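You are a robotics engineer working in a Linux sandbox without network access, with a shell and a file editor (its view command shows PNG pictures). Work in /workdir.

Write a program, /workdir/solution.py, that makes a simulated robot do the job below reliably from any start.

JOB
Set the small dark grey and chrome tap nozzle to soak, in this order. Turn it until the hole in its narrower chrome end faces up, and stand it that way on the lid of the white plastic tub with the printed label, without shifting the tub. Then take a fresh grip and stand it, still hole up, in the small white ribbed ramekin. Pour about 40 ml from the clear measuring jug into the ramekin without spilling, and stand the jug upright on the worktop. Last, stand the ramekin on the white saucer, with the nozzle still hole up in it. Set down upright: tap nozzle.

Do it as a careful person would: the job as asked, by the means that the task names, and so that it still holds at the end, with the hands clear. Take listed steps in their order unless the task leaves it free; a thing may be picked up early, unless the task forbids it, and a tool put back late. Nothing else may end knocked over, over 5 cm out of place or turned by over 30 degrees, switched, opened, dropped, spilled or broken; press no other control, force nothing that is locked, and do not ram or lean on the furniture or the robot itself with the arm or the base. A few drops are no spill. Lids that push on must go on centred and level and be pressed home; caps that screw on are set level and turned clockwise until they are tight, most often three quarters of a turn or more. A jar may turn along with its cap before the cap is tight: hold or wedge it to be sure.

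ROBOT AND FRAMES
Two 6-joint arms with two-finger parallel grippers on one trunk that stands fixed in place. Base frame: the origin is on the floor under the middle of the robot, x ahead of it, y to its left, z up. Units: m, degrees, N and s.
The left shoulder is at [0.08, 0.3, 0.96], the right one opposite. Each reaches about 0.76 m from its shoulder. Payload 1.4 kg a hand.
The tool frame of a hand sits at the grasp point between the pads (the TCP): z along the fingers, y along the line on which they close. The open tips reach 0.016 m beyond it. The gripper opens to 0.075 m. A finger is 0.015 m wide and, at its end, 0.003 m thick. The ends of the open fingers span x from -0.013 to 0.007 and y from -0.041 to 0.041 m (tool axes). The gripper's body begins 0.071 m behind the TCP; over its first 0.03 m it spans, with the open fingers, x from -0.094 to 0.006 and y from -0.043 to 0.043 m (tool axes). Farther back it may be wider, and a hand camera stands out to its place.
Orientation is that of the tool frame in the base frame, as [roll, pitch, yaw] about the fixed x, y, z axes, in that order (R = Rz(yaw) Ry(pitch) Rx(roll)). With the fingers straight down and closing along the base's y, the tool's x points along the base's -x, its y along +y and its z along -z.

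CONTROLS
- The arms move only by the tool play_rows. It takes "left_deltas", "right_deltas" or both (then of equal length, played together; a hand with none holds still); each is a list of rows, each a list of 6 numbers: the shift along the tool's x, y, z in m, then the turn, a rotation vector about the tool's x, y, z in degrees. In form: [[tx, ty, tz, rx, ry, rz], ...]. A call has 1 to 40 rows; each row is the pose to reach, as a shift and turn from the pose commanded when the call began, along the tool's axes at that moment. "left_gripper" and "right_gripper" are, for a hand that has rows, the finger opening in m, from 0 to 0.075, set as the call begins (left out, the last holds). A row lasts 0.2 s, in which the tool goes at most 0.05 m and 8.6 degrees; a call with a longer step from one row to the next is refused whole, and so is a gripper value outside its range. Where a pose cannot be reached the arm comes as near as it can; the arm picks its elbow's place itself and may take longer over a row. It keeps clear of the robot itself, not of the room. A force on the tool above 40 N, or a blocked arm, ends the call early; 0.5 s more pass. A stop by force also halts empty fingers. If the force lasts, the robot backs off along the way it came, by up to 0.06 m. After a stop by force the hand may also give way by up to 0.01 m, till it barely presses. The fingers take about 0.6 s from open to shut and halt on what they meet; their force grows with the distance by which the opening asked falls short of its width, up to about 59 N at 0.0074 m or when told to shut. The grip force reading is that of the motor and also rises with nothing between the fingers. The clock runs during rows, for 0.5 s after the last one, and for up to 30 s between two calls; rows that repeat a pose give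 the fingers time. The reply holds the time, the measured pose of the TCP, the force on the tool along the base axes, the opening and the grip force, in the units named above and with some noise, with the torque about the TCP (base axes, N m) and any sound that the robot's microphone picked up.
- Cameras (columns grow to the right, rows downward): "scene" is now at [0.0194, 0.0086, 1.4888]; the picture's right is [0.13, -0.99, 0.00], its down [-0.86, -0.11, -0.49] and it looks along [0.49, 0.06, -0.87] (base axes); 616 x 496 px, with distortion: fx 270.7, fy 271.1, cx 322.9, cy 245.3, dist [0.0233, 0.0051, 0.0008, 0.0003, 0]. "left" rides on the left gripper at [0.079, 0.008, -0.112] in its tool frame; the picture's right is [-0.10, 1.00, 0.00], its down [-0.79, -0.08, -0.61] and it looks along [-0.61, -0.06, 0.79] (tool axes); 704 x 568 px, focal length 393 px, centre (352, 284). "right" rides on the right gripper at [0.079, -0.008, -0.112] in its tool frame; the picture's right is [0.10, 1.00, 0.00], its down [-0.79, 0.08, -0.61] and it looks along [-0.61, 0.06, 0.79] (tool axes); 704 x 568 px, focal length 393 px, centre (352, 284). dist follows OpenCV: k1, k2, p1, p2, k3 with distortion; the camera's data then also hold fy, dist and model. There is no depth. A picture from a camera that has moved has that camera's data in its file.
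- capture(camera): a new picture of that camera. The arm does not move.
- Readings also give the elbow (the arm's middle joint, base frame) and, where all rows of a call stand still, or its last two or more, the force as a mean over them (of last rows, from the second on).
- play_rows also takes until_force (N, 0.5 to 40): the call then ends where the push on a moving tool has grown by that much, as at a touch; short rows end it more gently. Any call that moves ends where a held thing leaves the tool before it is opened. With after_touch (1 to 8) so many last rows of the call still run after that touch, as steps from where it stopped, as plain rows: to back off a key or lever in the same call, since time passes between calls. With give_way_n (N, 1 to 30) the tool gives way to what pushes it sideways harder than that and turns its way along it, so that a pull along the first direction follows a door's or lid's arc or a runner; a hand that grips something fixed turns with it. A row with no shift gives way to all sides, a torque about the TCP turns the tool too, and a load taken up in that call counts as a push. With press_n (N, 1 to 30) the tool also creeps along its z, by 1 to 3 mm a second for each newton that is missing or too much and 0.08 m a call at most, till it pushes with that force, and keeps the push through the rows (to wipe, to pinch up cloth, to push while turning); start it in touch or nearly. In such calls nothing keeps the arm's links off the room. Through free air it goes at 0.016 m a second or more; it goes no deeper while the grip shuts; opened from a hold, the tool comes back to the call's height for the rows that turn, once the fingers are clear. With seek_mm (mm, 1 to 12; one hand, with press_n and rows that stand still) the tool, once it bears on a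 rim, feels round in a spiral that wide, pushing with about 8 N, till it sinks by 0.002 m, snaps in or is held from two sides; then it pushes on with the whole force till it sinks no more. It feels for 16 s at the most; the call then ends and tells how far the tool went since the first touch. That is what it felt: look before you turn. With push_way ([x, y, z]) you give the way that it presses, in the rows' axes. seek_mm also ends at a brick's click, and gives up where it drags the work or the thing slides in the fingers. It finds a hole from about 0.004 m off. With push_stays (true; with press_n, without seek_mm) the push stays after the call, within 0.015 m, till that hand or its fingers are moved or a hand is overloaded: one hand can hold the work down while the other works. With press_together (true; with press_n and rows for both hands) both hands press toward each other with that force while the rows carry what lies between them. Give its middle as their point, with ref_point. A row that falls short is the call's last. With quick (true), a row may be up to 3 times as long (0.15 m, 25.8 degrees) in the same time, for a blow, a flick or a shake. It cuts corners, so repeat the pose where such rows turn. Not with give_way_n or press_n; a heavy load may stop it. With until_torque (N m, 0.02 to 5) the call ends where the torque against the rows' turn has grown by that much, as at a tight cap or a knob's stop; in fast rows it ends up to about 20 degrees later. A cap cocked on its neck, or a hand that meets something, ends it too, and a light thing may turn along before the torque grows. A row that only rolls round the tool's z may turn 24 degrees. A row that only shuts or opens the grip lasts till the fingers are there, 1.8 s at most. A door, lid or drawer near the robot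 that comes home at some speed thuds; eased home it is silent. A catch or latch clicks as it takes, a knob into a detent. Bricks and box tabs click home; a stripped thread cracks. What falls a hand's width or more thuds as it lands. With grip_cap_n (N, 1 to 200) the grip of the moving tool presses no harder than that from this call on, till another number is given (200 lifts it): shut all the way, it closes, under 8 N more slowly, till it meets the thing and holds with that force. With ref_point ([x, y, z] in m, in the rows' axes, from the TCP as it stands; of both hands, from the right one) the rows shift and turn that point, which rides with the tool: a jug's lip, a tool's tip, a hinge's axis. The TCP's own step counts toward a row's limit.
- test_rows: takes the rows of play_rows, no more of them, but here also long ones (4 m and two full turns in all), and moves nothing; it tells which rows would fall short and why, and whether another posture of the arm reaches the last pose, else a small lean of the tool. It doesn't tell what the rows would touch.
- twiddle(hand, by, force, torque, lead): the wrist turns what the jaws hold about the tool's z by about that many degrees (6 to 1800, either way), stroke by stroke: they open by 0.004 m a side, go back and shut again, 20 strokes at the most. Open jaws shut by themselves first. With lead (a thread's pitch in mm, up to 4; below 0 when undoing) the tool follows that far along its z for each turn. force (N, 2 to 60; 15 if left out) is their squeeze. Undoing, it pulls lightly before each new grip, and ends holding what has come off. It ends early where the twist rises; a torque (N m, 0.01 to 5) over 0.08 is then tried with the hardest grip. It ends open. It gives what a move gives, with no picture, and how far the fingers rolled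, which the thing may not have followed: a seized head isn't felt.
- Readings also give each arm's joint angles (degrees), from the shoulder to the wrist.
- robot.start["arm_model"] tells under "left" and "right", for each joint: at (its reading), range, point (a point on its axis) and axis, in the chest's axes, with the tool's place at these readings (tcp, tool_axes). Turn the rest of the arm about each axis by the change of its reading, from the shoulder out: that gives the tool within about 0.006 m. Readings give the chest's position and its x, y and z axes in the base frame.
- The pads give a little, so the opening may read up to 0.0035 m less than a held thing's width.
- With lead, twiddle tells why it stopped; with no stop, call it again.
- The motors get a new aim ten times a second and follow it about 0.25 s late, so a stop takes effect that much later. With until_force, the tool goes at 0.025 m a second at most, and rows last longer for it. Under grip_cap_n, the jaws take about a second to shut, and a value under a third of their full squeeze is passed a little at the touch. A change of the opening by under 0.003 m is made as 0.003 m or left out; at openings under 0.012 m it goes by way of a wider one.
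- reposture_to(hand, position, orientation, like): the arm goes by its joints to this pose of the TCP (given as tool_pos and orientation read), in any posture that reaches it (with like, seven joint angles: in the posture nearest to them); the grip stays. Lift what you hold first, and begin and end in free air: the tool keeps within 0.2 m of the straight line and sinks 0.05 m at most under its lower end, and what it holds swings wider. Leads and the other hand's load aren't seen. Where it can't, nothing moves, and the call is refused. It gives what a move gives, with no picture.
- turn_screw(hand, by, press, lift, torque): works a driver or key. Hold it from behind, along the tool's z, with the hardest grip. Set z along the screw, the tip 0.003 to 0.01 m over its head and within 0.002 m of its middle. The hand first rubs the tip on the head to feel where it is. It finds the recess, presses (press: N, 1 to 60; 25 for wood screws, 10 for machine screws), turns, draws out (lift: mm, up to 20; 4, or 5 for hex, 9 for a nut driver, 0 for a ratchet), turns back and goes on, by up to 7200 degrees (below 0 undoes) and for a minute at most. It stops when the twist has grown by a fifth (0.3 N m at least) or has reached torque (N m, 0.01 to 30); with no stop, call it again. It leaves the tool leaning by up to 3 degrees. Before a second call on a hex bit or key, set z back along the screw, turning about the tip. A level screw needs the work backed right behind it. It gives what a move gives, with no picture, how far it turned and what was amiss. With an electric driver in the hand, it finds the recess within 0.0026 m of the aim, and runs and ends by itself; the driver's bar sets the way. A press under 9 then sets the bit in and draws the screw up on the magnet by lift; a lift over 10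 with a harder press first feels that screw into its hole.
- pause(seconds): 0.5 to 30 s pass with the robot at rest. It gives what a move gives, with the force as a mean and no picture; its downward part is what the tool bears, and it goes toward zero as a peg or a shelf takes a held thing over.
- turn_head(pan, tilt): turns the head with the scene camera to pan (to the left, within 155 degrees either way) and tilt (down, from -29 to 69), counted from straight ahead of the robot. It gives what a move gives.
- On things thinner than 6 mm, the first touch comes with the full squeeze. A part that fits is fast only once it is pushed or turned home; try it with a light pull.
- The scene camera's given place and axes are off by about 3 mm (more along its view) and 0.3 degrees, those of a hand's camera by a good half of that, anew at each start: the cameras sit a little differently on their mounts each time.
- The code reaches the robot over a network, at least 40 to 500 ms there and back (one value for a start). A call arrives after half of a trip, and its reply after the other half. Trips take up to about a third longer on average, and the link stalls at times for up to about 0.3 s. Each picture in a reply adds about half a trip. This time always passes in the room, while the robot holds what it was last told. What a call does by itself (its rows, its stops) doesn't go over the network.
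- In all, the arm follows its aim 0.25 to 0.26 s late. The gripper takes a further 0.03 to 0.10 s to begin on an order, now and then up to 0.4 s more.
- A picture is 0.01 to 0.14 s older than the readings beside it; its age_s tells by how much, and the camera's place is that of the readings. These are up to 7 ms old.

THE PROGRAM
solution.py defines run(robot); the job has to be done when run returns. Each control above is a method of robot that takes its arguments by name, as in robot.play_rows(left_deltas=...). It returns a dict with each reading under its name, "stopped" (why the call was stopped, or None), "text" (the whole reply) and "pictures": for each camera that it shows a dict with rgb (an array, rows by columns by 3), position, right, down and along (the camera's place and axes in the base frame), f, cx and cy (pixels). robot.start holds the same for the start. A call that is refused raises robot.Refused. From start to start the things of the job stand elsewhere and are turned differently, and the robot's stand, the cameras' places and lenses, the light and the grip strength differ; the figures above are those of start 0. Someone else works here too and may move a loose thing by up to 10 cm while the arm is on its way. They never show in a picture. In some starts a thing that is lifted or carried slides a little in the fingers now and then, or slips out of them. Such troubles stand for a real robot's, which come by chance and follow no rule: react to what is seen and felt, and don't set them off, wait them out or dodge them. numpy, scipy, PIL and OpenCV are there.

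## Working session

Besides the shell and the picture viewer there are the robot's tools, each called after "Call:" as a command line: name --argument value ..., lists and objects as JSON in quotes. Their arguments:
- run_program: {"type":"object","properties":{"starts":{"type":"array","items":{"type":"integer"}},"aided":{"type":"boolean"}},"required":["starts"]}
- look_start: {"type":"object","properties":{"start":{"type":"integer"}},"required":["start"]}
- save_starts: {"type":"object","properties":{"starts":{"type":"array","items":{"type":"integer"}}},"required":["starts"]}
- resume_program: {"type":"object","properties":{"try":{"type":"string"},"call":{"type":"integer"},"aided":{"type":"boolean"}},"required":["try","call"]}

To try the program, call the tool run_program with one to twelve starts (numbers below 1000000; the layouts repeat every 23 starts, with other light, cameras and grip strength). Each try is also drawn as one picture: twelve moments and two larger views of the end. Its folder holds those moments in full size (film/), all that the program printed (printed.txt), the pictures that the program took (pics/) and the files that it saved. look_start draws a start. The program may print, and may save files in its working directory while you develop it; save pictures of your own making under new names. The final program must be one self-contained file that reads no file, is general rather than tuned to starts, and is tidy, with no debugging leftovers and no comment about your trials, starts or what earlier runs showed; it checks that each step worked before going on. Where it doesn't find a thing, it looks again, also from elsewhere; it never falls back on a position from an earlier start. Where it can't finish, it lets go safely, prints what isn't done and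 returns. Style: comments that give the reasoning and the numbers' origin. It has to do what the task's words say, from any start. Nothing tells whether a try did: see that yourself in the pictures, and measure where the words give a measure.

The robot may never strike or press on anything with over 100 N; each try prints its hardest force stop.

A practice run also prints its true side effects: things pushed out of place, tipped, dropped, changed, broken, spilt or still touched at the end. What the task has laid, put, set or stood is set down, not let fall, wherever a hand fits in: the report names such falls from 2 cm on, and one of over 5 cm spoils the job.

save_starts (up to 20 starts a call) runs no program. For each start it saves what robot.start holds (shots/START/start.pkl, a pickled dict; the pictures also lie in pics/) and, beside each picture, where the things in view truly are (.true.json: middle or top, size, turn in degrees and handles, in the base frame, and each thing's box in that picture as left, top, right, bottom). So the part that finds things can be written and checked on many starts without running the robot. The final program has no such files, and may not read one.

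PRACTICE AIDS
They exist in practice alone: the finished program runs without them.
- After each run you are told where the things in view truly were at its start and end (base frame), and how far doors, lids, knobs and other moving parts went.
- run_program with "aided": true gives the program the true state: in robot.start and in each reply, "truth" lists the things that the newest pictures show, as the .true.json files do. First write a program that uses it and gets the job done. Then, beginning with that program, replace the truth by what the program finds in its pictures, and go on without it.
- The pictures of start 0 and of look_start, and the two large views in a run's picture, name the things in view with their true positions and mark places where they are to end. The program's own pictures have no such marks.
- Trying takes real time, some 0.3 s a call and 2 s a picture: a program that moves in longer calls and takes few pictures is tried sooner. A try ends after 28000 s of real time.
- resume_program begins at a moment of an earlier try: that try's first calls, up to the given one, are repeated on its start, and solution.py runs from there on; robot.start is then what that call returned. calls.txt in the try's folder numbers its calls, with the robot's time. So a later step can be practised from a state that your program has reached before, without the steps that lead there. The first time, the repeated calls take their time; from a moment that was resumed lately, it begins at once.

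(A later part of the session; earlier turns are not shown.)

```bash
cd /workdir; mkdir -p v; cat > tab.py <<'E'
import pickle, json, numpy as np
for i in range(40):
    t=json.load(open(f'shots/{i}/pics/000_scene.true.json'))
    s=pickle.load(open(f'shots/{i}/start.pkl','rb'))
    d={}
    for th in t['things']:
        if th['name']=='ramekin' and 'top' in th: continue
        d[th['name']]=th
    g=lambda n:(d[n].get('centre') or d[n].get('top'))[:2] if n in d else None
    print(i,'wt',g('right worktop'),'noz',g('tap nozzle'),d['tap nozzle']['yaw'],d['tap nozzle']['tilt'],'tub',g('tub lid'),'ram',g('ramekin'),'jug',g('measuring jug'),d['measuring jug']['yaw'],'sau',g('used saucer'),s['head pan, tilt'],s['left_tool_pos'],round(s['pictures']['scene']['f']))
E
python3 tab.py
python3 -c "
import pickle,cv2,numpy as np
ims=[]
for i in [0,1,2,7]:
    s=pickle.load(open(f'shots/{i}/start.pkl','rb'))
    im=s['pictures']['scene']['rgb'][70:290,150:550]
    ims.append(cv2.resize(im,None,fx=2.4,fy=2.4,interpolation=cv2.INTER_CUBIC))
cv2.imwrite('v/a.png',np.vstack([np.hstack(ims[:2]),np.hstack(ims[2:])])[...,::-1])
"
```

```text
0 wt [0.72, -0.15] noz [0.555, -0.302] 159.0 95 tub [0.483, -0.085] ram [0.42, 0.084] jug [0.507, 0.323] -115.0 sau [0.662, -0.02] [7.5, 60.7] [0.3032, 0.2999, 0.8921] 271
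1 wt [0.72, -0.15] noz [0.555, -0.302] 159.0 95 tub [0.541, -0.116] ram [0.525, 0.018] jug [0.458, 0.299] -83.0 sau [0.68, 0.0] [8.7, 44.0] [0.2993, 0.2434, 0.885] 308
2 wt [0.72, -0.2] noz [0.555, -0.352] 159.0 95 tub [0.474, -0.095] ram [0.455, 0.087] jug [0.478, 0.292] 36.0 sau [0.716, -0.154] [-1.5, 60.2] [0.3067, 0.3026, 0.8851] 241
3 wt [0.72, -0.15] noz [0.555, -0.302] 159.0 95 tub [0.438, -0.038] ram [0.444, 0.13] jug [0.463, 0.309] 19.0 sau [0.66, 0.028] [6.7, 53.1] [0.2941, 0.3757, 0.8633] 299
4 wt [0.72, -0.15] noz [0.555, -0.302] 159.0 95 tub [0.443, -0.069] ram [0.549, 0.118] jug [0.474, 0.292] -33.0 sau [0.655, -0.065] [5.0, 56.3] [0.2985, 0.2464, 0.8841] 287
5 wt [0.72, -0.15] noz [0.555, -0.302] 159.0 95 tub [0.418, -0.032] ram [0.552, 0.063] jug [0.496, 0.259] -100.0 sau [0.685, -0.087] [7.1, 50.7] [0.3069, 0.3003, 0.8855] 319
6 wt [0.72, -0.15] noz [0.555, -0.302] 159.0 95 tub [0.453, -0.133] ram [0.456, 0.061] jug [0.48, 0.291] 107.0 sau [0.66, -0.096] [3.7, 53.6] [0.3061, 0.303, 0.8854] 277
7 wt [0.72, -0.25] noz [0.555, -0.402] 159.0 95 tub [0.485, -0.18] ram [0.452, -0.045] jug [0.482, 0.192] -25.0 sau [0.732, -0.176] [2.9, 59.3] [0.3064, 0.2997, 0.8847] 277
8 wt [0.67, -0.2] noz [0.505, -0.352] 159.0 95 tub [0.432, -0.135] ram [0.434, -0.01] jug [0.441, 0.333] 58.0 sau [0.606, -0.025] [3.4, 47.5] [0.4853, 0.1961, 0.8888] 242
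9 wt [0.67, -0.15] noz [0.505, -0.302] 159.0 95 tub [0.468, -0.109] ram [0.478, 0.028] jug [0.408, 0.275] -126.0 sau [0.63, 0.0] [6.4, 52.7] [0.4972, 0.3008, 0.8847] 243
10 wt [0.72, -0.15] noz [0.555, -0.302] 159.0 95 tub [0.424, -0.049] ram [0.428, 0.068] jug [0.486, 0.221] -157.0 sau [0.661, -0.03] [6.2, 58.5] [0.3065, 0.3, 0.8851] 322
11 wt [0.72, -0.15] noz [0.555, -0.302] 159.0 95 tub [0.537, -0.038] ram [0.416, 0.074] jug [0.472, 0.28] -160.0 sau [0.723, -0.094] [10.0, 53.8] [0.3783, 0.4089, 0.8855] 256
12 wt [0.72, -0.15] noz [0.555, -0.302] 159.0 95 tub [0.499, -0.061] ram [0.453, 0.073] jug [0.446, 0.282] -68.0 sau [0.709, -0.077] [6.9, 47.6] [0.2369, 0.4624, 1.0344] 299
13 wt [0.72, -0.15] noz [0.555, -0.302] 159.0 95 tub [0.494, -0.118] ram [0.546, 0.066] jug [0.476, 0.331] 161.0 sau [0.68, 0.0] [10.9, 47.7] [0.2972, 0.246, 0.886] 303
14 wt [0.72, -0.2] noz [0.555, -0.352] 159.0 95 tub [0.486, -0.092] ram [0.485, 0.031] jug [0.489, 0.195] -165.0 sau [0.677, -0.099] [-0.1, 46.6] [0.3055, 0.3001, 0.8845] 272
15 wt [0.72, -0.15] noz [0.555, -0.302] 159.0 95 tub [0.464, -0.105] ram [0.457, 0.028] jug [0.477, 0.241] 166.0 sau [0.699, -0.094] [6.6, 49.7] [0.3786, 0.4074, 0.8863] 240
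16 wt [0.72, -0.05] noz [0.555, -0.202] 159.0 95 tub [0.457, -0.028] ram [0.508, 0.109] jug [0.479, 0.277] 107.0 sau [0.672, 0.0] [4.3, 47.5] [0.3021, 0.3001, 0.8914] 270
17 wt [0.72, -0.15] noz [0.555, -0.302] 159.0 95 tub [0.534, -0.132] ram [0.423, 0.042] jug [0.531, 0.289] -89.0 sau [0.709, -0.055] [6.7, 48.1] [0.305, 0.2982, 0.8857] 297
18 wt [0.67, -0.15] noz [0.505, -0.302] 159.0 95 tub [0.438, -0.095] ram [0.491, 0.096] jug [0.431, 0.349] 124.0 sau [0.63, 0.0] [6.9, 45.3] [0.4825, 0.1976, 0.8878] 266
19 wt [0.72, -0.15] noz [0.555, -0.302] 159.0 95 tub [0.532, -0.097] ram [0.52, 0.043] jug [0.5, 0.263] -60.0 sau [0.699, -0.057] [2.4, 54.6] [0.3066, 0.3014, 0.8848] 229
20 wt [0.72, -0.2] noz [0.555, -0.352] 159.0 95 tub [0.462, -0.181] ram [0.443, 0.022] jug [0.522, 0.233] -68.0 sau [0.627, -0.105] [1.0, 57.1] [0.3058, 0.2993, 0.8854] 313
21 wt [0.67, -0.25] noz [0.505, -0.402] 159.0 95 tub [0.378, -0.178] ram [0.413, -0.032] jug [0.452, 0.139] 85.0 sau [0.609, -0.099] [5.9, 46.3] [0.3975, 0.3032, 0.8852] 234
22 wt [0.72, -0.15] noz [0.555, -0.302] 159.0 95 tub [0.423, -0.109] ram [0.512, 0.054] jug [0.463, 0.276] 160.0 sau [0.709, -0.09] [13.3, 56.8] [0.3777, 0.4093, 0.8843] 233
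23 wt [0.72, -0.15] noz [0.555, -0.302] 159.0 95 tub [0.483, -0.085] ram [0.42, 0.084] jug [0.507, 0.323] -115.0 sau [0.662, -0.02] [6.3, 51.3] [0.303, 0.2991, 0.8918] 303
24 wt [0.72, -0.15] noz [0.555, -0.302] 159.0 95 tub [0.541, -0.116] ram [0.525, 0.018] jug [0.458, 0.299] -83.0 sau [0.68, 0.0] [13.5, 59.8] [0.3, 0.2458, 0.8851] 228
25 wt [0.72, -0.2] noz [0.555, -0.352] 159.0 95 tub [0.474, -0.095] ram [0.455, 0.087] jug [0.478, 0.292] 37.0 sau [0.716, -0.154] [6.0, 58.0] [0.3065, 0.3002, 0.8853] 233
26 wt [0.72, -0.15] noz [0.555, -0.302] 159.0 95 tub [0.438, -0.038] ram [0.444, 0.13] jug [0.46, 0.31] 19.0 sau [0.66, 0.028] [6.5, 47.5] [0.2928, 0.3784, 0.8636] 322
27 wt [0.72, -0.15] noz [0.555, -0.302] 159.0 95 tub [0.443, -0.069] ram [0.549, 0.118] jug [0.474, 0.292] -33.0 sau [0.655, -0.065] [9.2, 47.9] [0.2984, 0.2462, 0.884] 297
28 wt [0.72, -0.15] noz [0.555, -0.302] 159.0 95 tub [0.418, -0.032] ram [0.552, 0.063] jug [0.496, 0.259] -100.0 sau [0.685, -0.087] [10.8, 51.5] [0.3069, 0.2987, 0.8862] 297
29 wt [0.72, -0.15] noz [0.555, -0.302] 159.0 95 tub [0.453, -0.133] ram [0.456, 0.061] jug [0.48, 0.291] 107.0 sau [0.66, -0.096] [10.9, 52.1] [0.3059, 0.3003, 0.8853] 300
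30 wt [0.72, -0.25] noz [0.555, -0.402] 159.0 95 tub [0.485, -0.18] ram [0.452, -0.045] jug [0.482, 0.192] -25.0 sau [0.732, -0.176] [-8.7, 59.5] [0.3064, 0.2997, 0.8847] 230
31 wt [0.67, -0.2] noz [0.505, -0.352] 159.0 95 tub [0.432, -0.135] ram [0.434, -0.01] jug [0.441, 0.333] 58.0 sau [0.606, -0.025] [2.3, 60.3] [0.4838, 0.1946, 0.884] 242
32 wt [0.67, -0.15] noz [0.505, -0.302] 159.0 95 tub [0.468, -0.109] ram [0.478, 0.028] jug [0.408, 0.275] -126.0 sau [0.63, 0.0] [8.6, 54.8] [0.4969, 0.3006, 0.8846] 312
33 wt [0.72, -0.15] noz [0.555, -0.302] 159.0 95 tub [0.424, -0.049] ram [0.428, 0.068] jug [0.486, 0.221] -157.0 sau [0.661, -0.03] [8.8, 48.5] [0.3061, 0.3014, 0.8847] 263
34 wt [0.72, -0.15] noz [0.555, -0.302] 159.0 95 tub [0.537, -0.038] ram [0.416, 0.074] jug [0.472, 0.28] -160.0 sau [0.723, -0.094] [3.3, 55.8] [0.3786, 0.4096, 0.8856] 267
35 wt [0.72, -0.15] noz [0.555, -0.302] 159.0 95 tub [0.499, -0.061] ram [0.453, 0.073] jug [0.446, 0.282] -68.0 sau [0.709, -0.077] [6.4, 44.0] [0.2369, 0.4627, 1.0344] 320
36 wt [0.72, -0.15] noz [0.555, -0.302] 159.0 95 tub [0.494, -0.118] ram [0.546, 0.066] jug [0.476, 0.331] 161.0 sau [0.68, 0.0] [3.3, 53.1] [0.2983, 0.2463, 0.8863] 236
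37 wt [0.72, -0.2] noz [0.555, -0.352] 159.0 95 tub [0.486, -0.092] ram [0.485, 0.031] jug [0.489, 0.195] -165.0 sau [0.677, -0.099] [4.5, 51.5] [0.3061, 0.2998, 0.8848] 304
38 wt [0.72, -0.15] noz [0.555, -0.302] 159.0 95 tub [0.464, -0.105] ram [0.457, 0.028] jug [0.477, 0.241] 166.0 sau [0.699, -0.094] [8.7, 56.6] [0.3778, 0.4092, 0.8861] 262
39 wt [0.72, -0.05] noz [0.555, -0.202] 159.0 95 tub [0.457, -0.028] ram [0.508, 0.109] jug [0.479, 0.277] 106.0 sau [0.672, 0.0] [10.2, 55.8] [0.3026, 0.2992, 0.8898] 255
```

View /workdir/v/a.png

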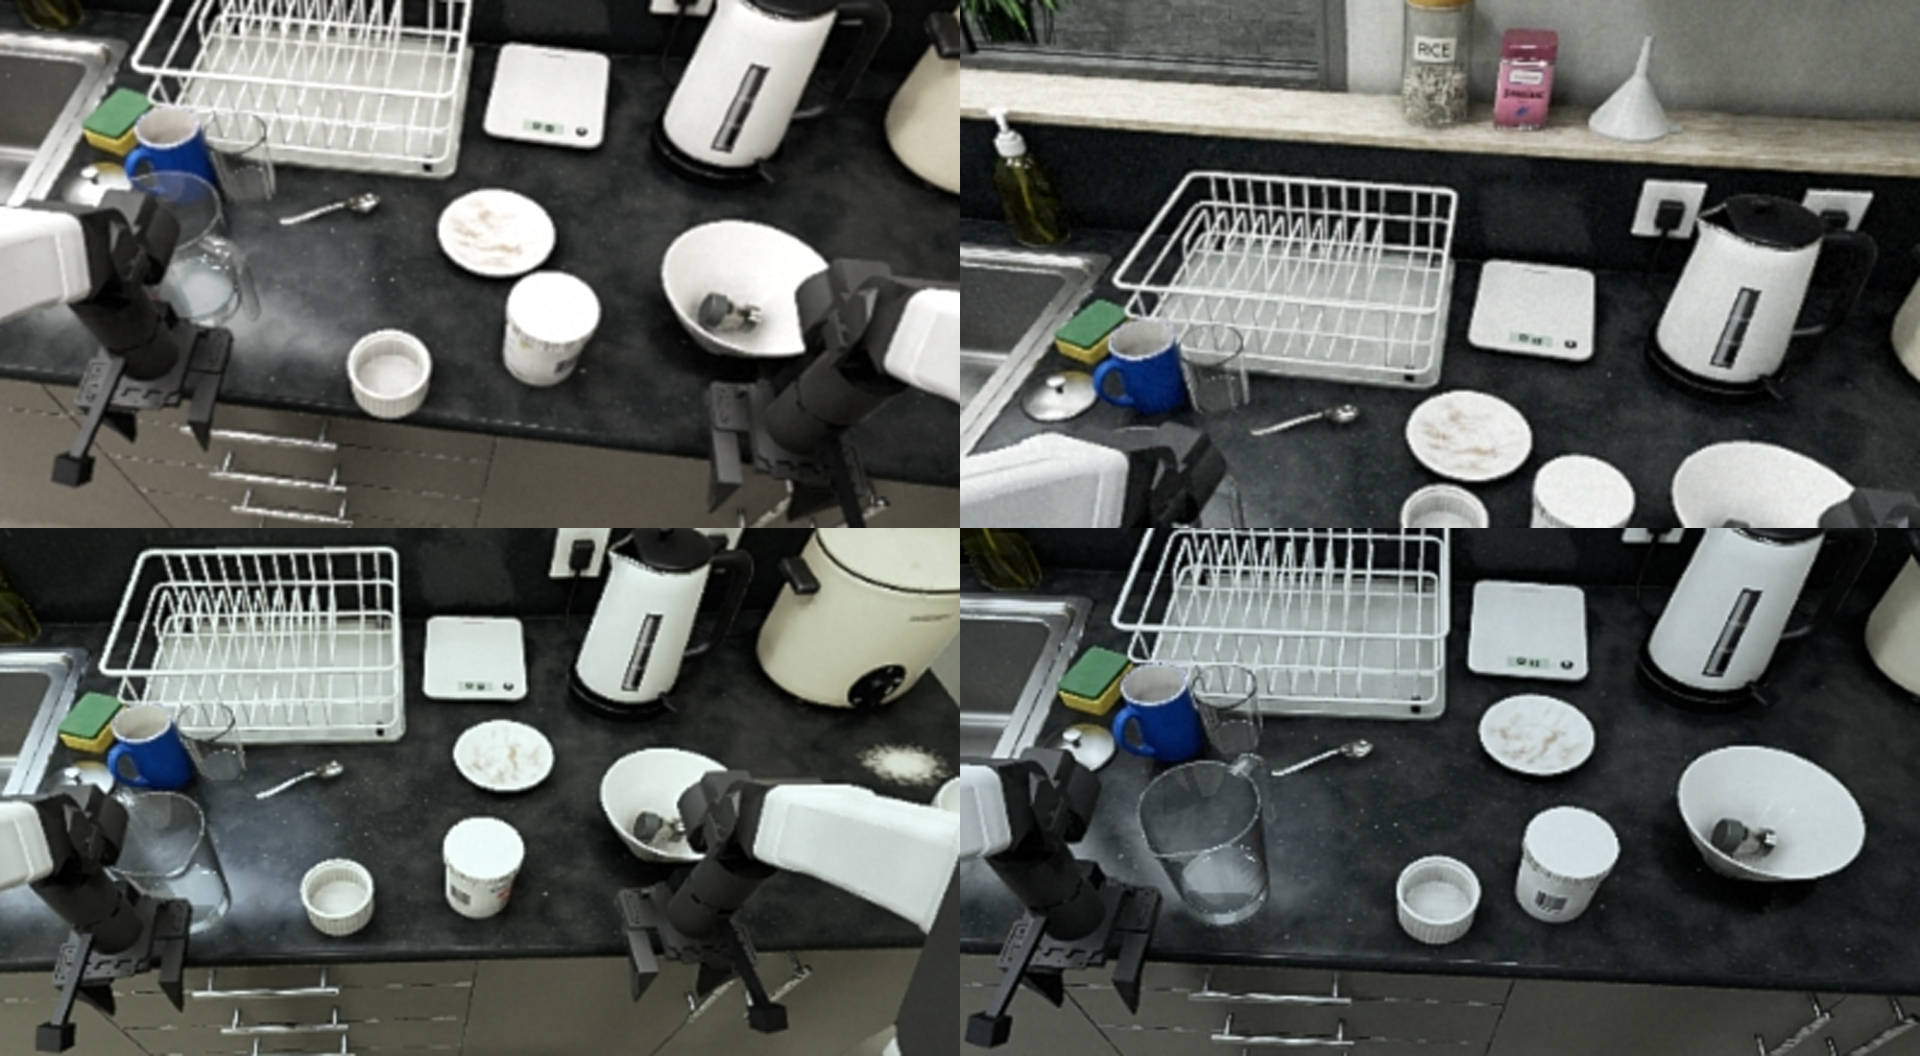

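```bash
cd /workdir; cat > kin.py <<'E'
import numpy as np
from scipy.spatial.transform import Rotation as Rot
def rot(v): return Rot.from_rotvec(v).as_matrix()
def rotvec(R): return Rot.from_matrix(R).as_rotvec()
J=[0,1,3,4,5,6]
class Kin:
    def __init__(s,start,side):
        m=start['arm_model'][side]; c=np.array(start['chest position']); A=np.array(start['chest axes']).T
        s.q0=np.radians(m['at'])[J]; r=np.radians(m['range'])[J]; s.lo,s.hi=r[:,0],r[:,1]
        s.pt=np.array(m['point'])[J]@A.T+c; ax=np.array(m['axis'])[J]@A.T; s.ax=ax/np.linalg.norm(ax,axis=1)[:,None]
        s.p0=A@np.array(m['tcp'])+c; s.R0=Rot.from_matrix(A@np.array(m['tool_axes']).T).as_matrix()
        s.K=[np.array([[0,-a[2],a[1]],[a[2],0,-a[0]],[-a[1],a[0],0]]) for a in s.ax]; s.K2=[k@k for k in s.K]
    def fk(s,q):
        R=np.eye(3); t=np.zeros(3); P=np.zeros((6,3)); A=np.zeros((6,3))
        for i in range(6):
            P[i]=R@s.pt[i]+t; A[i]=R@s.ax[i]; d=q[i]-s.q0[i]
            R=R@(np.eye(3)+np.sin(d)*s.K[i]+(1-np.cos(d))*s.K2[i]); t=P[i]-R@s.pt[i]
        return R@s.p0+t,R@s.R0,P,A
    def ik(s,p,R,q=None,n=40):
        q=(s.q0 if q is None else q).copy()
        for _ in range(n):
            p1,R1,P,A=s.fk(q); e=np.r_[p-p1,0.2*rotvec(R@R1.T)]
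            if np.linalg.norm(e)<3e-4: break
            Jm=np.vstack([np.cross(A,p1-P).T,0.2*A.T]); dq=Jm.T@np.linalg.solve(Jm@Jm.T+1e-4*np.eye(6),e)
            q=np.clip(q+dq*min(1,0.5/np.abs(dq).max()),s.lo,s.hi)
        return q,np.linalg.norm(e)
def tool_R(az,pitch,roll=0):
    "az: heading deg; pitch: 0 straight down, 90 level; camera below/behind at roll 0"
    R0=np.diag([-1.,1,-1])
    return rot([0,0,np.radians(az)])@rot([0,-np.radians(pitch),0])@R0@rot([0,0,np.radians(roll)])
E
python3 -c "
from kin import *; import pickle
s=pickle.load(open('shots/0/start.pkl','rb')); k=Kin(s,'right')
np.set_printoptions(precision=3,suppress=True)
print(k.fk(np.radians([0,0,90,0,90,0])))
for z in (0.88,0.97,1.05):
  for pitch in (0,15,30,45,60,75,90):
    ok=[]
    for x in np.arange(0.2,0.9,0.01):
        q,e=k.ik(np.array([x,-0.3,z]),tool_R(0,pitch))
        if e<1e-3: ok.append(x)
    print(z,pitch,np.round([min(ok),max(ok)],2) if ok else None)
for i in (1,3,8,9,11,12,21):
    s=pickle.load(open(f'shots/{i}/start.pkl','rb'))
    for h in ('left','right'): print(i,s[h+'_tool_pos'],s[h+'_orientation'],s[h+'_joint angles'])
"
python3 -c "
import pickle,cv2,numpy as np
ims=[]
for i in [3,8,9,11,12,21]:
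    s=pickle.load(open(f'shots/{i}/start.pkl','rb'))
    ims.append(s['pictures']['scene']['rgb'])
cv2.imwrite('v/a.png',np.vstack([np.hstack(ims[:3]),np.hstack(ims[3:])])[...,::-1])
"
```

```text
(array([ 0.565, -0.3  ,  1.24 ]), array([[ 0., -0.,  1.],
       [ 0.,  1.,  0.],
       [-1.,  0.,  0.]]), array([[ 0.06 , -0.3  ,  0.919],
       [ 0.08 , -0.3  ,  0.96 ],
       [ 0.08 , -0.3  ,  1.224],
       [ 0.325, -0.3  ,  1.284],
       [ 0.399, -0.3  ,  1.324],
       [ 0.434, -0.3  ,  1.284]]), array([[ 0.,  0.,  1.],
       [-0.,  1.,  0.],
       [-0.,  1., -0.],
       [-0.,  1., -0.],
       [ 0.,  0., -1.],
       [ 1.,  0.,  0.]]))
0.88 0 [0.2  0.52]
0.88 15 [0.2  0.59]
0.88 30 [0.2  0.65]
0.88 45 [0.2  0.72]
0.88 60 [0.3  0.77]
0.88 75 [0.39 0.81]
0.88 90 [0.56 0.83]
0.97 0 [0.2  0.45]
0.97 15 [0.2  0.54]
0.97 30 [0.2  0.62]
0.97 45 [0.2  0.69]
0.97 60 [0.2  0.75]
0.97 75 [0.27 0.8 ]
0.97 90 [0.39 0.83]
1.05 0 None
1.05 15 [0.2  0.47]
1.05 30 [0.2  0.56]
1.05 45 [0.2  0.64]
1.05 60 [0.2  0.72]
1.05 75 [0.21 0.78]
1.05 90 [0.28 0.82]
1 [0.2993, 0.2434, 0.885] [-179.6, 0.2, -180.0] [11.1, 7.6, 0.0, 118.6, 53.6, 89.6, 11.0]
1 [0.3085, -0.3027, 0.8847] [-179.5, 0.7, 179.9] [-0.3, 7.9, 0.0, 118.3, 53.1, 90.5, -0.2]
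3 [0.2941, 0.3757, 0.8633] [-179.7, 0.6, 179.8] [-15.4, 9.3, 0.0, 122.0, 48.2, 89.6, -15.7]
3 [0.3066, -0.302, 0.8842] [-179.7, 0.3, -180.0] [-0.3, 8.0, 0.0, 118.3, 53.4, 90.3, -0.2]
8 [0.4853, 0.1961, 0.8888] [-179.7, 0.6, 179.9] [12.4, 51.1, 0.0, 51.7, 76.4, 89.8, 12.3]
8 [0.3083, -0.3024, 0.885] [-179.6, 0.7, -179.9] [-0.2, 7.8, 0.0, 118.3, 53.2, 90.4, -0.3]
9 [0.4972, 0.3008, 0.8847] [179.8, 0.1, -179.8] [0.0, 52.2, 0.0, 50.8, 76.9, 90.2, 0.2]
9 [0.3082, -0.2995, 0.8833] [-179.8, -0.8, -179.5] [0.3, 9.4, 0.0, 117.2, 54.3, 90.2, -0.2]
11 [0.3783, 0.4089, 0.8855] [179.8, 0.0, 179.5] [-16.6, 26.0, 0.0, 94.2, 59.7, 90.2, -17.1]
11 [0.3072, -0.3027, 0.8847] [-179.5, 0.4, 179.9] [-0.3, 7.9, 0.0, 118.3, 53.4, 90.5, -0.2]
12 [0.2369, 0.4624, 1.0344] [179.6, -0.1, -179.8] [-36.1, 1.4, 0.0, 90.8, 87.6, 90.4, -36.0]
12 [0.3076, -0.3, 0.8844] [-179.6, 0.5, -179.6] [0.3, 8.0, 0.0, 118.3, 53.3, 90.4, -0.2]
21 [0.3975, 0.3032, 0.8852] [179.7, 0.2, -179.9] [-0.3, 26.7, 0.0, 93.3, 59.8, 90.3, -0.2]
21 [0.2734, -0.5874, 0.8903] [-178.7, 0.7, 179.8] [-48.0, 26.1, 0.0, 92.8, 59.6, 90.4, -47.8]
```

View /workdir/v/a.png

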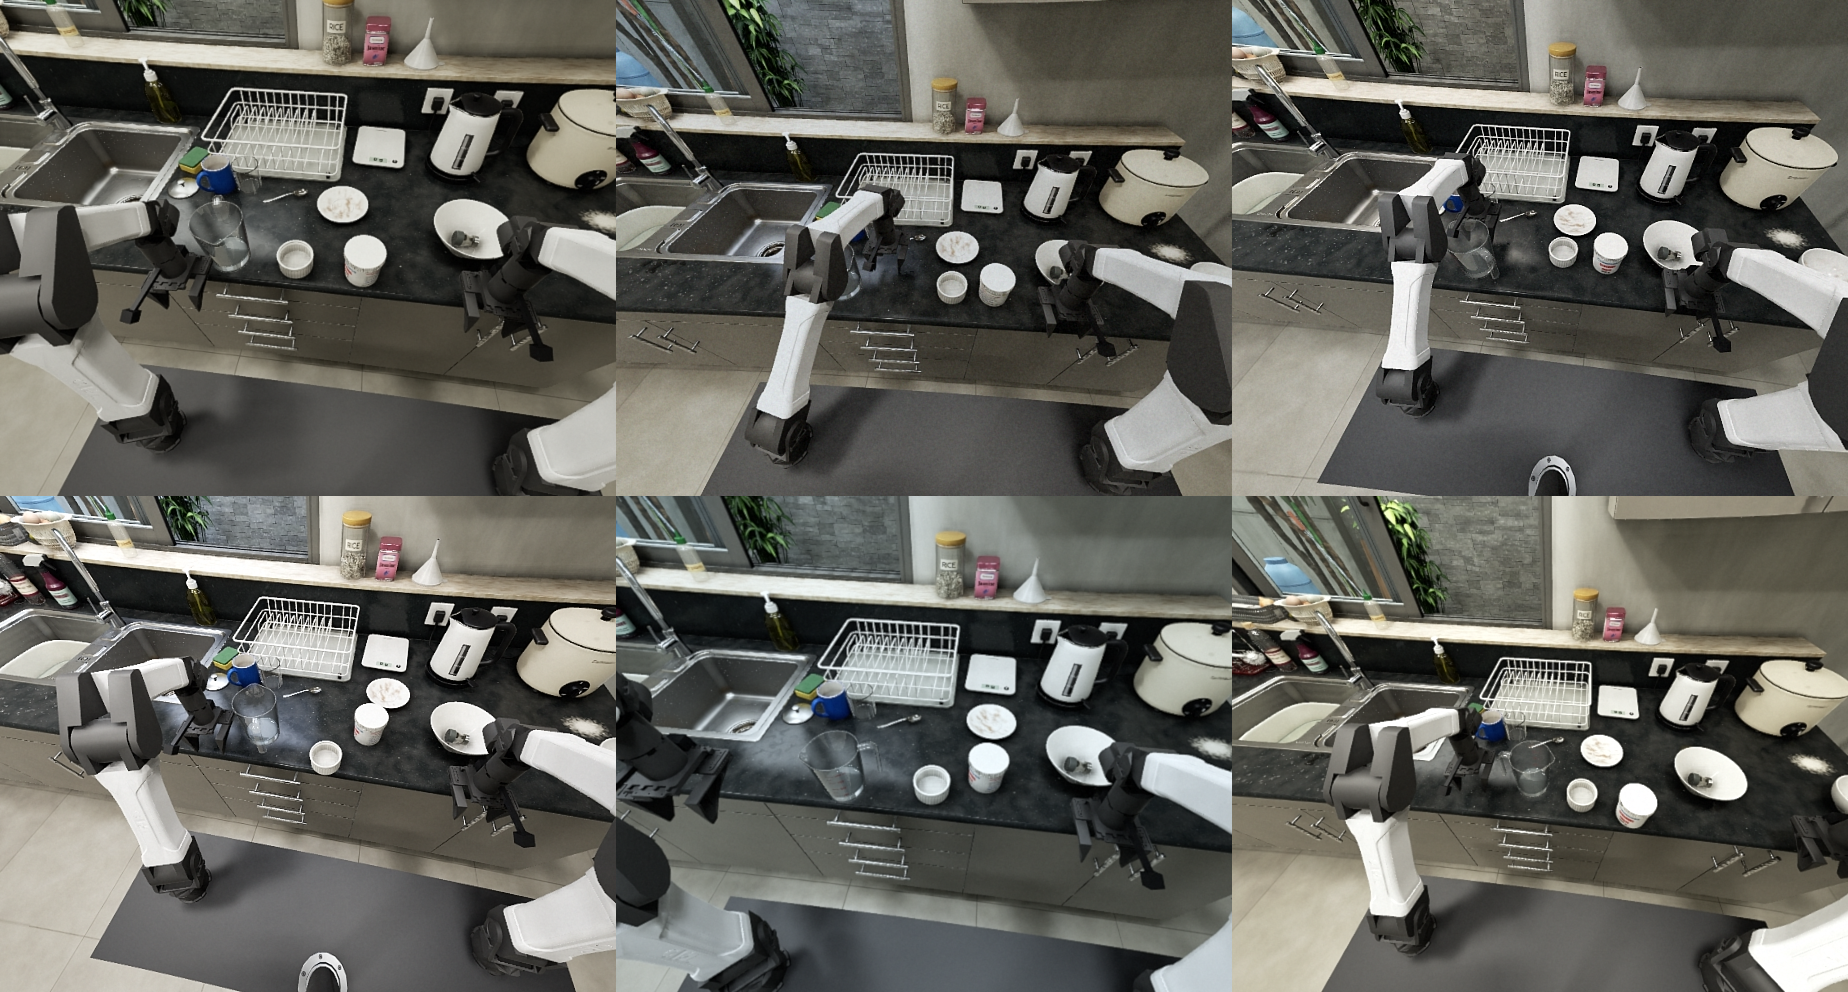

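```bash
cd /workdir; cat > base.py <<'E'
import pickle, json, cv2
def pose(r,h): return np.array(r[h+'_tool_pos']),Rot.from_euler('xyz',r[h+'_orientation'],degrees=True).as_matrix()
def joints(r,h): return np.radians(r[h+'_joint angles'])[J]
class B:
    def __init__(s,robot):
        s.rb=robot; s.r=robot.start; s.log=[]
        s.k={h:Kin(robot.start,h) for h in('left','right')}
    def keep(s,r,tag=''):
        s.r=r; s.log.append((tag,r)); return r
    def rows(s,h,poses):
        p0,R0=pose(s.r,h); out=[]; pp,Rp=p0,R0
        for p,R in poses:
            w=rotvec(Rp.T@R); n=int(max(np.linalg.norm(p-pp)/0.045,np.degrees(np.linalg.norm(w))/8))+1
            for i in range(1,n+1):
                out.append(list(R0.T@(pp+(p-pp)*i/n-p0))+list(np.degrees(rotvec(R0.T@Rp@rot(w*i/n)))))
            pp,Rp=p,R
        return [[float(x) for x in r] for r in out]
    def jpath(s,h,q1,n=None):
        q0=joints(s.r,h); n=n or int(np.degrees(np.abs(q1-q0).max())/6)+1
        return [s.k[h].fk(q0+(q1-q0)*i/n)[:2] for i in range(1,n+1)]
    def play(s,paths,tag='',**kw):
        rows={h:s.rows(h,p) for h,p in paths.items()}; n=max(map(len,rows.values()))
        return s.keep(s.rb.play_rows(**{h+'_deltas':r+[r[-1]]*(n-len(r)) for h,r in rows.items()},**kw),tag)
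    def go(s,h,p,R,tag='',**kw): return s.play({h:[(np.array(p,float),R)]},tag,**kw)
    def goj(s,h,p,R,tag='',**kw):
        q,e=s.k[h].ik(np.array(p,float),R,joints(s.r,h))
        if e>1e-3: print('IK err',tag,e)
        return s.play({h:s.jpath(h,q)},tag,**kw)
    def cap(s,c,tag=''): return s.keep(s.rb.capture(camera=c),tag)
    def save(s): pickle.dump(s.log,open('log.pkl','wb'))
    def lift(s):
        paths={}
        for h in('left','right'):
            q=joints(s.r,h); 
            while s.k[h].fk(q)[0][2]<1.08: q[1]-=0.02
            paths[h]=s.jpath(h,q)
        return s.play(paths,'lift')
def thing(r,name):
    t=r['truth']; t=t['things'] if isinstance(t,dict) else t
    return [x for x in t if x['name']==name and (name in('used saucer','right worktop') or 'centre' in x)][0]
E
cat > e1.py <<'E'
import time
def run(robot):
    b=B(robot); print(type(robot.start['truth'])); print([a for a in dir(robot) if not a.startswith('_')])
    T=robot.start
    r=b.lift(); print(r['text']); print(r.keys(), r['pictures'].keys())
    paths={}
    for h,sg in(('left',1),('right',-1)):
        q,e=b.k[h].ik(np.array([0.22,sg*0.55,1.08]),tool_R(sg*55,25),joints(b.r,h)); paths[h]=b.jpath(h,q); print(e)
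    r=b.play(paths,'park'); print(r['text'])
    r=b.keep(robot.turn_head(pan=0,tilt=50),'head'); print(r['pictures'].keys())
    r=b.cap('scene','scene'); print(r['text'])
    def look(h,tgt,az,pitch,d,tag,roll=0):
        R=tool_R(az,pitch,roll); cam=np.array([0.079,0,-0.112]); ray=np.array([-0.4,0,0.917])
        p=np.array(tgt)-R@(cam+ray*d); print(tag,p)
        r=b.goj(h,p,R,tag); print(r['stopped'],r[h+'_tool_pos'],r[h+'_orientation'],r[h+'_force'],list(r['pictures'])); 
        if h not in r['pictures']: b.cap(h,tag)
    nz=thing(T,'tap nozzle')['centre']; jug=thing(T,'measuring jug')['centre']; ram=thing(T,'ramekin')['centre']; tub=thing(T,'tub lid')['centre']; sau=thing(T,'used saucer')['top']
    look('right',nz,0,20,0.3,'noz1')
    look('right',nz,0,15,0.19,'noz2')
    look('right',nz,0,20,0.3,'noz1')
    look('right',tub,30,20,0.25,'tub')
    look('right',ram,45,15,0.27,'ram')
    look('right',ram,45,10,0.2,'ram2')
    look('right',ram,45,15,0.27,'ram')
    look('right',sau,25,30,0.3,'sau')
    b.goj('right',[0.22,-0.55,1.08],tool_R(-55,25))
    look('left',jug,0,25,0.32,'jug1')
    look('left',jug,0,55,0.32,'jug2')
    look('left',jug,-35,45,0.32,'jug3')
    b.save()
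E
cat kin.py base.py e1.py > solution.py
```

```text
(no output)
```

Call:
run_program --starts '[0]' --aided true

```text
start 0: the program crashed; ended at 8 s after 4 calls; force stops 0; side effects: none; picture: runs/003_start0/film.png
truly, at the start (base frame, m): tap nozzle middle [0.555, -0.302, 0.876], turned 159.0 degrees; tub lid middle [0.483, -0.085, 0.936], turned 131.0 degrees; ramekin top [0.42, 0.084, 0.858], turned -98.0 degrees; measuring jug middle [0.507, 0.323, 0.922], turned -115.0 degrees; ramekin middle [0.42, 0.084, 0.873], turned -98.0 degrees; right worktop top [0.72, -0.15, 0.85], turned -90.0 degrees; used saucer top [0.662, -0.02, 0.856], turned -91.0 degrees; noodle bowl middle [0.55, -0.3, 0.892], turned -90.0 degrees; scouring paste tub middle [0.483, -0.085, 0.896], turned 131.0 degrees; top drawer middle [0.674, 0.25, 0.734], slid to 0.0 (shut 0.0, open 0.575); teaspoon middle [0.685, 0.205, 0.857], turned -68.0 degrees; tumbler middle [0.715, 0.325, 0.896], turned -90.0 degrees; mug middle [0.695, 0.42, 0.897], turned 145.0 degrees; left food cupboard door middle [0.429, -0.251, 0.486], turned to 0.0 degrees (shut 0.0, open 108.0)
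truly, at the end (base frame, m): tap nozzle middle [0.555, -0.302, 0.876], turned 159.0 degrees; tub lid middle [0.483, -0.085, 0.936], turned 131.0 degrees; ramekin top [0.42, 0.084, 0.858], turned -98.0 degrees; measuring jug middle [0.507, 0.323, 0.922], turned -115.0 degrees; ramekin middle [0.42, 0.084, 0.873], turned -98.0 degrees; right worktop top [0.72, -0.15, 0.85], turned -90.0 degrees; used saucer top [0.662, -0.02, 0.856], turned -91.0 degrees; rice bowl middle [0.52, -0.71, 0.884], turned -90.0 degrees
truly, parts that move: top drawer slides from 0 (shut) to 575 (open) mm: 0 at the start, 0 to 0 on the way, 0 at the end; left food cupboard door turns from 0 (shut) to 108 (open) degrees: 0 at the start, 0 to 0 on the way, 0 at the end
l's z of: [130.0, -130.0]
chest position: [0.0001, 0.0, 0.96]
chest axes: [[1.0, 0.0, 0.0], [0.0, 1.0, 0.0], [0.0, 0.0, 1.0]]
head pan, tilt: [7.5, 60.7]
dict_keys(['stopped', 'text', 'time', 'left_tool_pos', 'left_orientation', 'left_force', 'left_ft_torque', 'left_finger_gap', 'left_gripper_force', 'left_joint angles', 'left_elbow', 'right_tool_pos', 'right_orientation', 'right_force', 'right_ft_torque', 'right_finger_gap', 'right_gripper_force', 'right_joint angles', 'right_elbow', "left joints allow a turn about the tool's z of", "right joints allow a turn about the tool's z of", 'chest position', 'chest axes', 'head pan, tilt', 'truth', 'pictures']) dict_keys([])
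4.409727717457851e-06
4.555471513334705e-06
time: 5.7
left_tool_pos: [0.2195, 0.5478, 1.0803]
left_orientation: [179.9, 25.0, -125.2]
left_force: [0.0, -2.4, -3.1]
left_ft_torque: [0.04, 0.02, 0.07]
left_finger_gap: 0.075
left_gripper_force: 0.0
left_joint angles: [-57.5, -4.6, 0.0, 86.7, 73.0, 89.0, -2.5]
left_elbow: [0.059, 0.2988, 1.2232]
right_tool_pos: [0.2188, -0.5505, 1.0809]
right_orientation: [-179.9, 25.6, 124.7]
right_force: [0.9, 0.6, 0.8]
right_ft_torque: [-0.05, -0.02, -0.05]
right_finger_gap: 0.075
right_gripper_force: 0.1
right_joint angles: [-57.9, -4.7, 0.0, 86.8, 72.3, 88.9, -2.4]
right_elbow: [0.0591, -0.298, 1.2231]
left joints allow a turn about the tool's z of: [120.0, -130.0]
right joints allow a turn about the tool's z of: [130.0, -120.0]
chest position: [0.0001, 0.0, 0.96]
chest axes: [[1.0, 0.0, 0.0], [0.0, 1.0, 0.0], [0.0, 0.0, 1.0]]
head pan, tilt: [7.5, 60.7]
dict_keys([])
taken
noz1 [ 0.46068912 -0.302       1.01524104]
Traceback (most recent call last):
  File "solution.py", line 88, in run
    look('right',nz,0,20,0.3,'noz1')
    ~~~~^^^^^^^^^^^^^^^^^^^^^^^^^^^^
  File "solution.py", line 85, in look
    r=b.goj(h,p,R,tag); print(r['stopped'],r[h+'_tool_pos'],r[h+'_orientation'],r[h+'_force'],list(r['pictures']));
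  File "solution.py", line 56, in goj
    q,e=s.k[h].ik(np.array(p,float),R,joints(s.r,h))
                                      ~~~~~~^^^^^^^
  File "solution.py", line 33, in joints
    def joints(r,h): return np.radians(r[h+'_joint angles'])[J]
                                       ~^^^^^^^^^^^^^^^^^^^
KeyError: 'right_joint angles'
```

```bash
cd /workdir; ls
```

```text
base.py
e1.py
kin.py
pics
runs
shots
solution.py
start0
tab.py
v
```

```bash
cd /workdir; python3 - <<'E'
s=open('base.py').read()
s=s.replace("""        s.r=r; s.log.append((tag,r)); return r""","""        s.r={**s.r,**r}; s.log.append((tag,s.r)); return r""")
open('base.py','w').write(s)
s=open('e1.py').read()
s=s.replace("; print(r['text'])","").replace("; print(r.keys(), r['pictures'].keys())","")
open('e1.py','w').write(s)
E
cat kin.py base.py e1.py > solution.py; ls runs/003_start0 runs/003_start0/*/; cat runs/003_start0/calls.txt | cut -c1-200; head -5 runs/003_start0/printed.txt | cut -c1-400
```

```text
runs/003_start0:
calls.txt
film
film.png
pics
printed.txt
solution.py

runs/003_start0/film/:
00_0s.png
01_0s.png
02_6s.png
03_6s.png
04_6s.png
05_6s.png
06_7s.png
07_7s.png
08_7s.png
09_7s.png
10_8s.png
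11_8s.png

runs/003_start0/pics/:
000_left.json
000_left.png
000_right.json
000_right.png
000_scene.json
000_scene.png
005_scene.json
005_scene.png
1 2.8 s play_rows
2 5.7 s play_rows
3 7.1 s turn_head
4 7.4 s capture
<class 'list'>
['Refused', 'start']
time: 2.8
left_tool_pos: [0.2803, 0.3003, 1.0794]
left_orientation: [179.4, 47.6, 179.4]
```

Call:
run_program --starts '[0]' --aided true

```text
start 0: the program ran to its end; ended at 42 s after 27 calls; force stops 0; side effects: none; picture: runs/004_start0/film.png
truly, at the start (base frame, m): tap nozzle middle [0.555, -0.302, 0.876], turned 159.0 degrees; tub lid middle [0.483, -0.085, 0.936], turned 131.0 degrees; ramekin top [0.42, 0.084, 0.858], turned -98.0 degrees; measuring jug middle [0.507, 0.323, 0.922], turned -115.0 degrees; ramekin middle [0.42, 0.084, 0.873], turned -98.0 degrees; right worktop top [0.72, -0.15, 0.85], turned -90.0 degrees; used saucer top [0.662, -0.02, 0.856], turned -91.0 degrees; noodle bowl middle [0.55, -0.3, 0.892], turned -90.0 degrees; scouring paste tub middle [0.483, -0.085, 0.896], turned 131.0 degrees; top drawer middle [0.674, 0.25, 0.734], slid to 0.0 (shut 0.0, open 0.575); teaspoon middle [0.685, 0.205, 0.857], turned -68.0 degrees; tumbler middle [0.715, 0.325, 0.896], turned -90.0 degrees; mug middle [0.695, 0.42, 0.897], turned 145.0 degrees; left food cupboard door middle [0.429, -0.251, 0.486], turned to 0.0 degrees (shut 0.0, open 108.0)
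truly, at the end (base frame, m): tap nozzle middle [0.555, -0.302, 0.876], turned 159.0 degrees; tub lid middle [0.483, -0.085, 0.936], turned 131.0 degrees; ramekin top [0.42, 0.084, 0.858], turned -98.0 degrees; measuring jug middle [0.507, 0.323, 0.922], turned -115.0 degrees; ramekin middle [0.42, 0.084, 0.873], turned -98.0 degrees; right worktop top [0.72, -0.15, 0.85], turned -90.0 degrees; used saucer top [0.662, -0.02, 0.856], turned -91.0 degrees; mug middle [0.695, 0.42, 0.897], turned 145.0 degrees; sink plug middle [0.688, 0.533, 0.865], turned -90.0 degrees; rice bowl middle [0.52, -0.71, 0.884], turned -90.0 degrees; tumbler middle [0.715, 0.325, 0.896], turned -90.0 degrees; teaspoon middle [0.685, 0.205, 0.857], turned -68.0 degrees
truly, parts that move: top drawer slides from 0 (shut) to 575 (open) mm: 0 at the start, 0 to 0 on the way, 0 at the end; left food cupboard door turns from 0 (shut) to 108 (open) degrees: 0 at the start, 0 to 0 on the way, 0 at the end; kettle switch turns from 0 (shut) to 14 (open) degrees: 0 at the start, 0 to 0 on the way, 0 at the end; kettle lid turns from 0 (shut) to 82 (open) degrees: -0 at the start, -0 to -0 on the way, -0 at the end; kitchen scale tare button slides from 0 (shut) to 2 (open) mm: -0 at the start, -0 to -0 on the way, -0 at the end
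<class 'list'>
['Refused', 'start']
4.322049830771593e-06
4.434480250502848e-06
dict_keys([])
noz1 [ 0.46068912 -0.302       1.01524104]
None [0.4568, -0.3011, 1.0172] [179.7, 19.9, -179.6] [-3.8, 0.0, -2.1] []
noz2 [ 0.54179147 -0.302       0.93688602]
None [0.545, -0.3037, 0.9395] [-179.7, 15.6, 179.8] [-0.8, 0.9, 0.3] []
noz1 [ 0.46068912 -0.302       1.01524104]
None [0.4633, -0.3022, 1.01] [180.0, 19.0, 179.8] [7.6, 0.1, 3.6] []
tub [ 0.43118102 -0.1149177   1.03899654]
None [0.4287, -0.1152, 1.0438] [-179.8, 20.8, -150.2] [-7.8, -4.2, -5.8] []
ram [0.37537794 0.03937794 0.99646413]
None [0.3741, 0.0391, 0.9977] [179.7, 15.3, -134.5] [1.1, 1.1, 1.1] []
ram2 [0.41053659 0.07453659 0.94314163]
IK err ram2 0.02385250298960387
None [0.3964, 0.0624, 0.9339] [180.0, 14.0, -134.6] [-7.7, -7.9, -2.1] []
ram [0.37537794 0.03937794 0.99646413]
None [0.3769, 0.0403, 0.9874] [179.8, 14.4, -135.2] [5.0, 5.1, 2.4] []
sau [ 0.55591029 -0.06947044  0.97674874]
None [0.5526, -0.0751, 0.9841] [-179.6, 29.9, -155.7] [-12.4, -4.4, -5.1] []
jug1 [0.38591106 0.323      1.06573219]
None [0.3826, 0.3229, 1.0649] [-179.6, 24.5, 179.5] [-5.2, 0.7, -5.7] []
jug2 [0.33026781 0.323      0.98593126]
None [0.3345, 0.3228, 0.9889] [179.6, 55.3, -179.8] [2.6, 0.0, 3.4] []
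jug3 [0.37352271 0.41646181 1.01564922]
None [0.3708, 0.4156, 1.0111] [-180.0, 44.7, 145.1] [-3.3, -4.8, -4.4] []
```

```bash
cd /workdir; ls runs/* runs/*/pics
```

```text
runs/003_start0:
calls.txt
film
film.png
pics
printed.txt
solution.py

runs/003_start0/pics:
000_left.json
000_left.png
000_right.json
000_right.png
000_scene.json
000_scene.png
005_scene.json
005_scene.png

runs/004_start0:
calls.txt
film
film.png
log.pkl
pics
printed.txt
solution.py

runs/004_start0/pics:
000_left.json
000_left.png
000_right.json
000_right.png
000_scene.json
000_scene.png
005_scene.json
005_scene.png
007_right.json
007_right.png
010_right.json
010_right.png
012_right.json
012_right.png
014_right.json
014_right.png
017_right.json
017_right.png
019_right.json
019_right.png
021_right.json
021_right.png
024_right.json
024_right.png
028_left.json
028_left.png
031_left.json
031_left.png
033_left.json
033_left.png
```

```bash
cd /workdir; cat > mont.py <<'E'
import sys,cv2,numpy as np
def mont(files,cols,out='v/a.png',scale=1.0):
    ims=[cv2.imread(f) if isinstance(f,str) else f for f in files]
    ims=[cv2.resize(i,None,fx=scale,fy=scale,interpolation=cv2.INTER_AREA if scale<1 else cv2.INTER_CUBIC) for i in ims]
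    h=max(i.shape[0] for i in ims); w=max(i.shape[1] for i in ims)
    rows=(len(ims)+cols-1)//cols; M=np.zeros((rows*h,cols*w,3),np.uint8)
    for k,i in enumerate(ims):
        if i.ndim==2: i=cv2.cvtColor(i,cv2.COLOR_GRAY2BGR)
        M[k//cols*h:k//cols*h+i.shape[0],k%cols*w:k%cols*w+i.shape[1]]=i
    cv2.imwrite(out,M)
if __name__=='__main__': mont(sys.argv[3:],int(sys.argv[1]),scale=float(sys.argv[2]))
E
cd runs/004_start0/pics; P=$PWD; cd /workdir; python3 mont.py 3 0.9 $P/007_right.png $P/010_right.png $P/014_right.png $P/017_right.png $P/024_right.png $P/005_scene.png; cp v/a.png v/b.png;  python3 mont.py 3 0.9 $P/028_left.png $P/031_left.png $P/033_left.png
```

```text
(no output)
```

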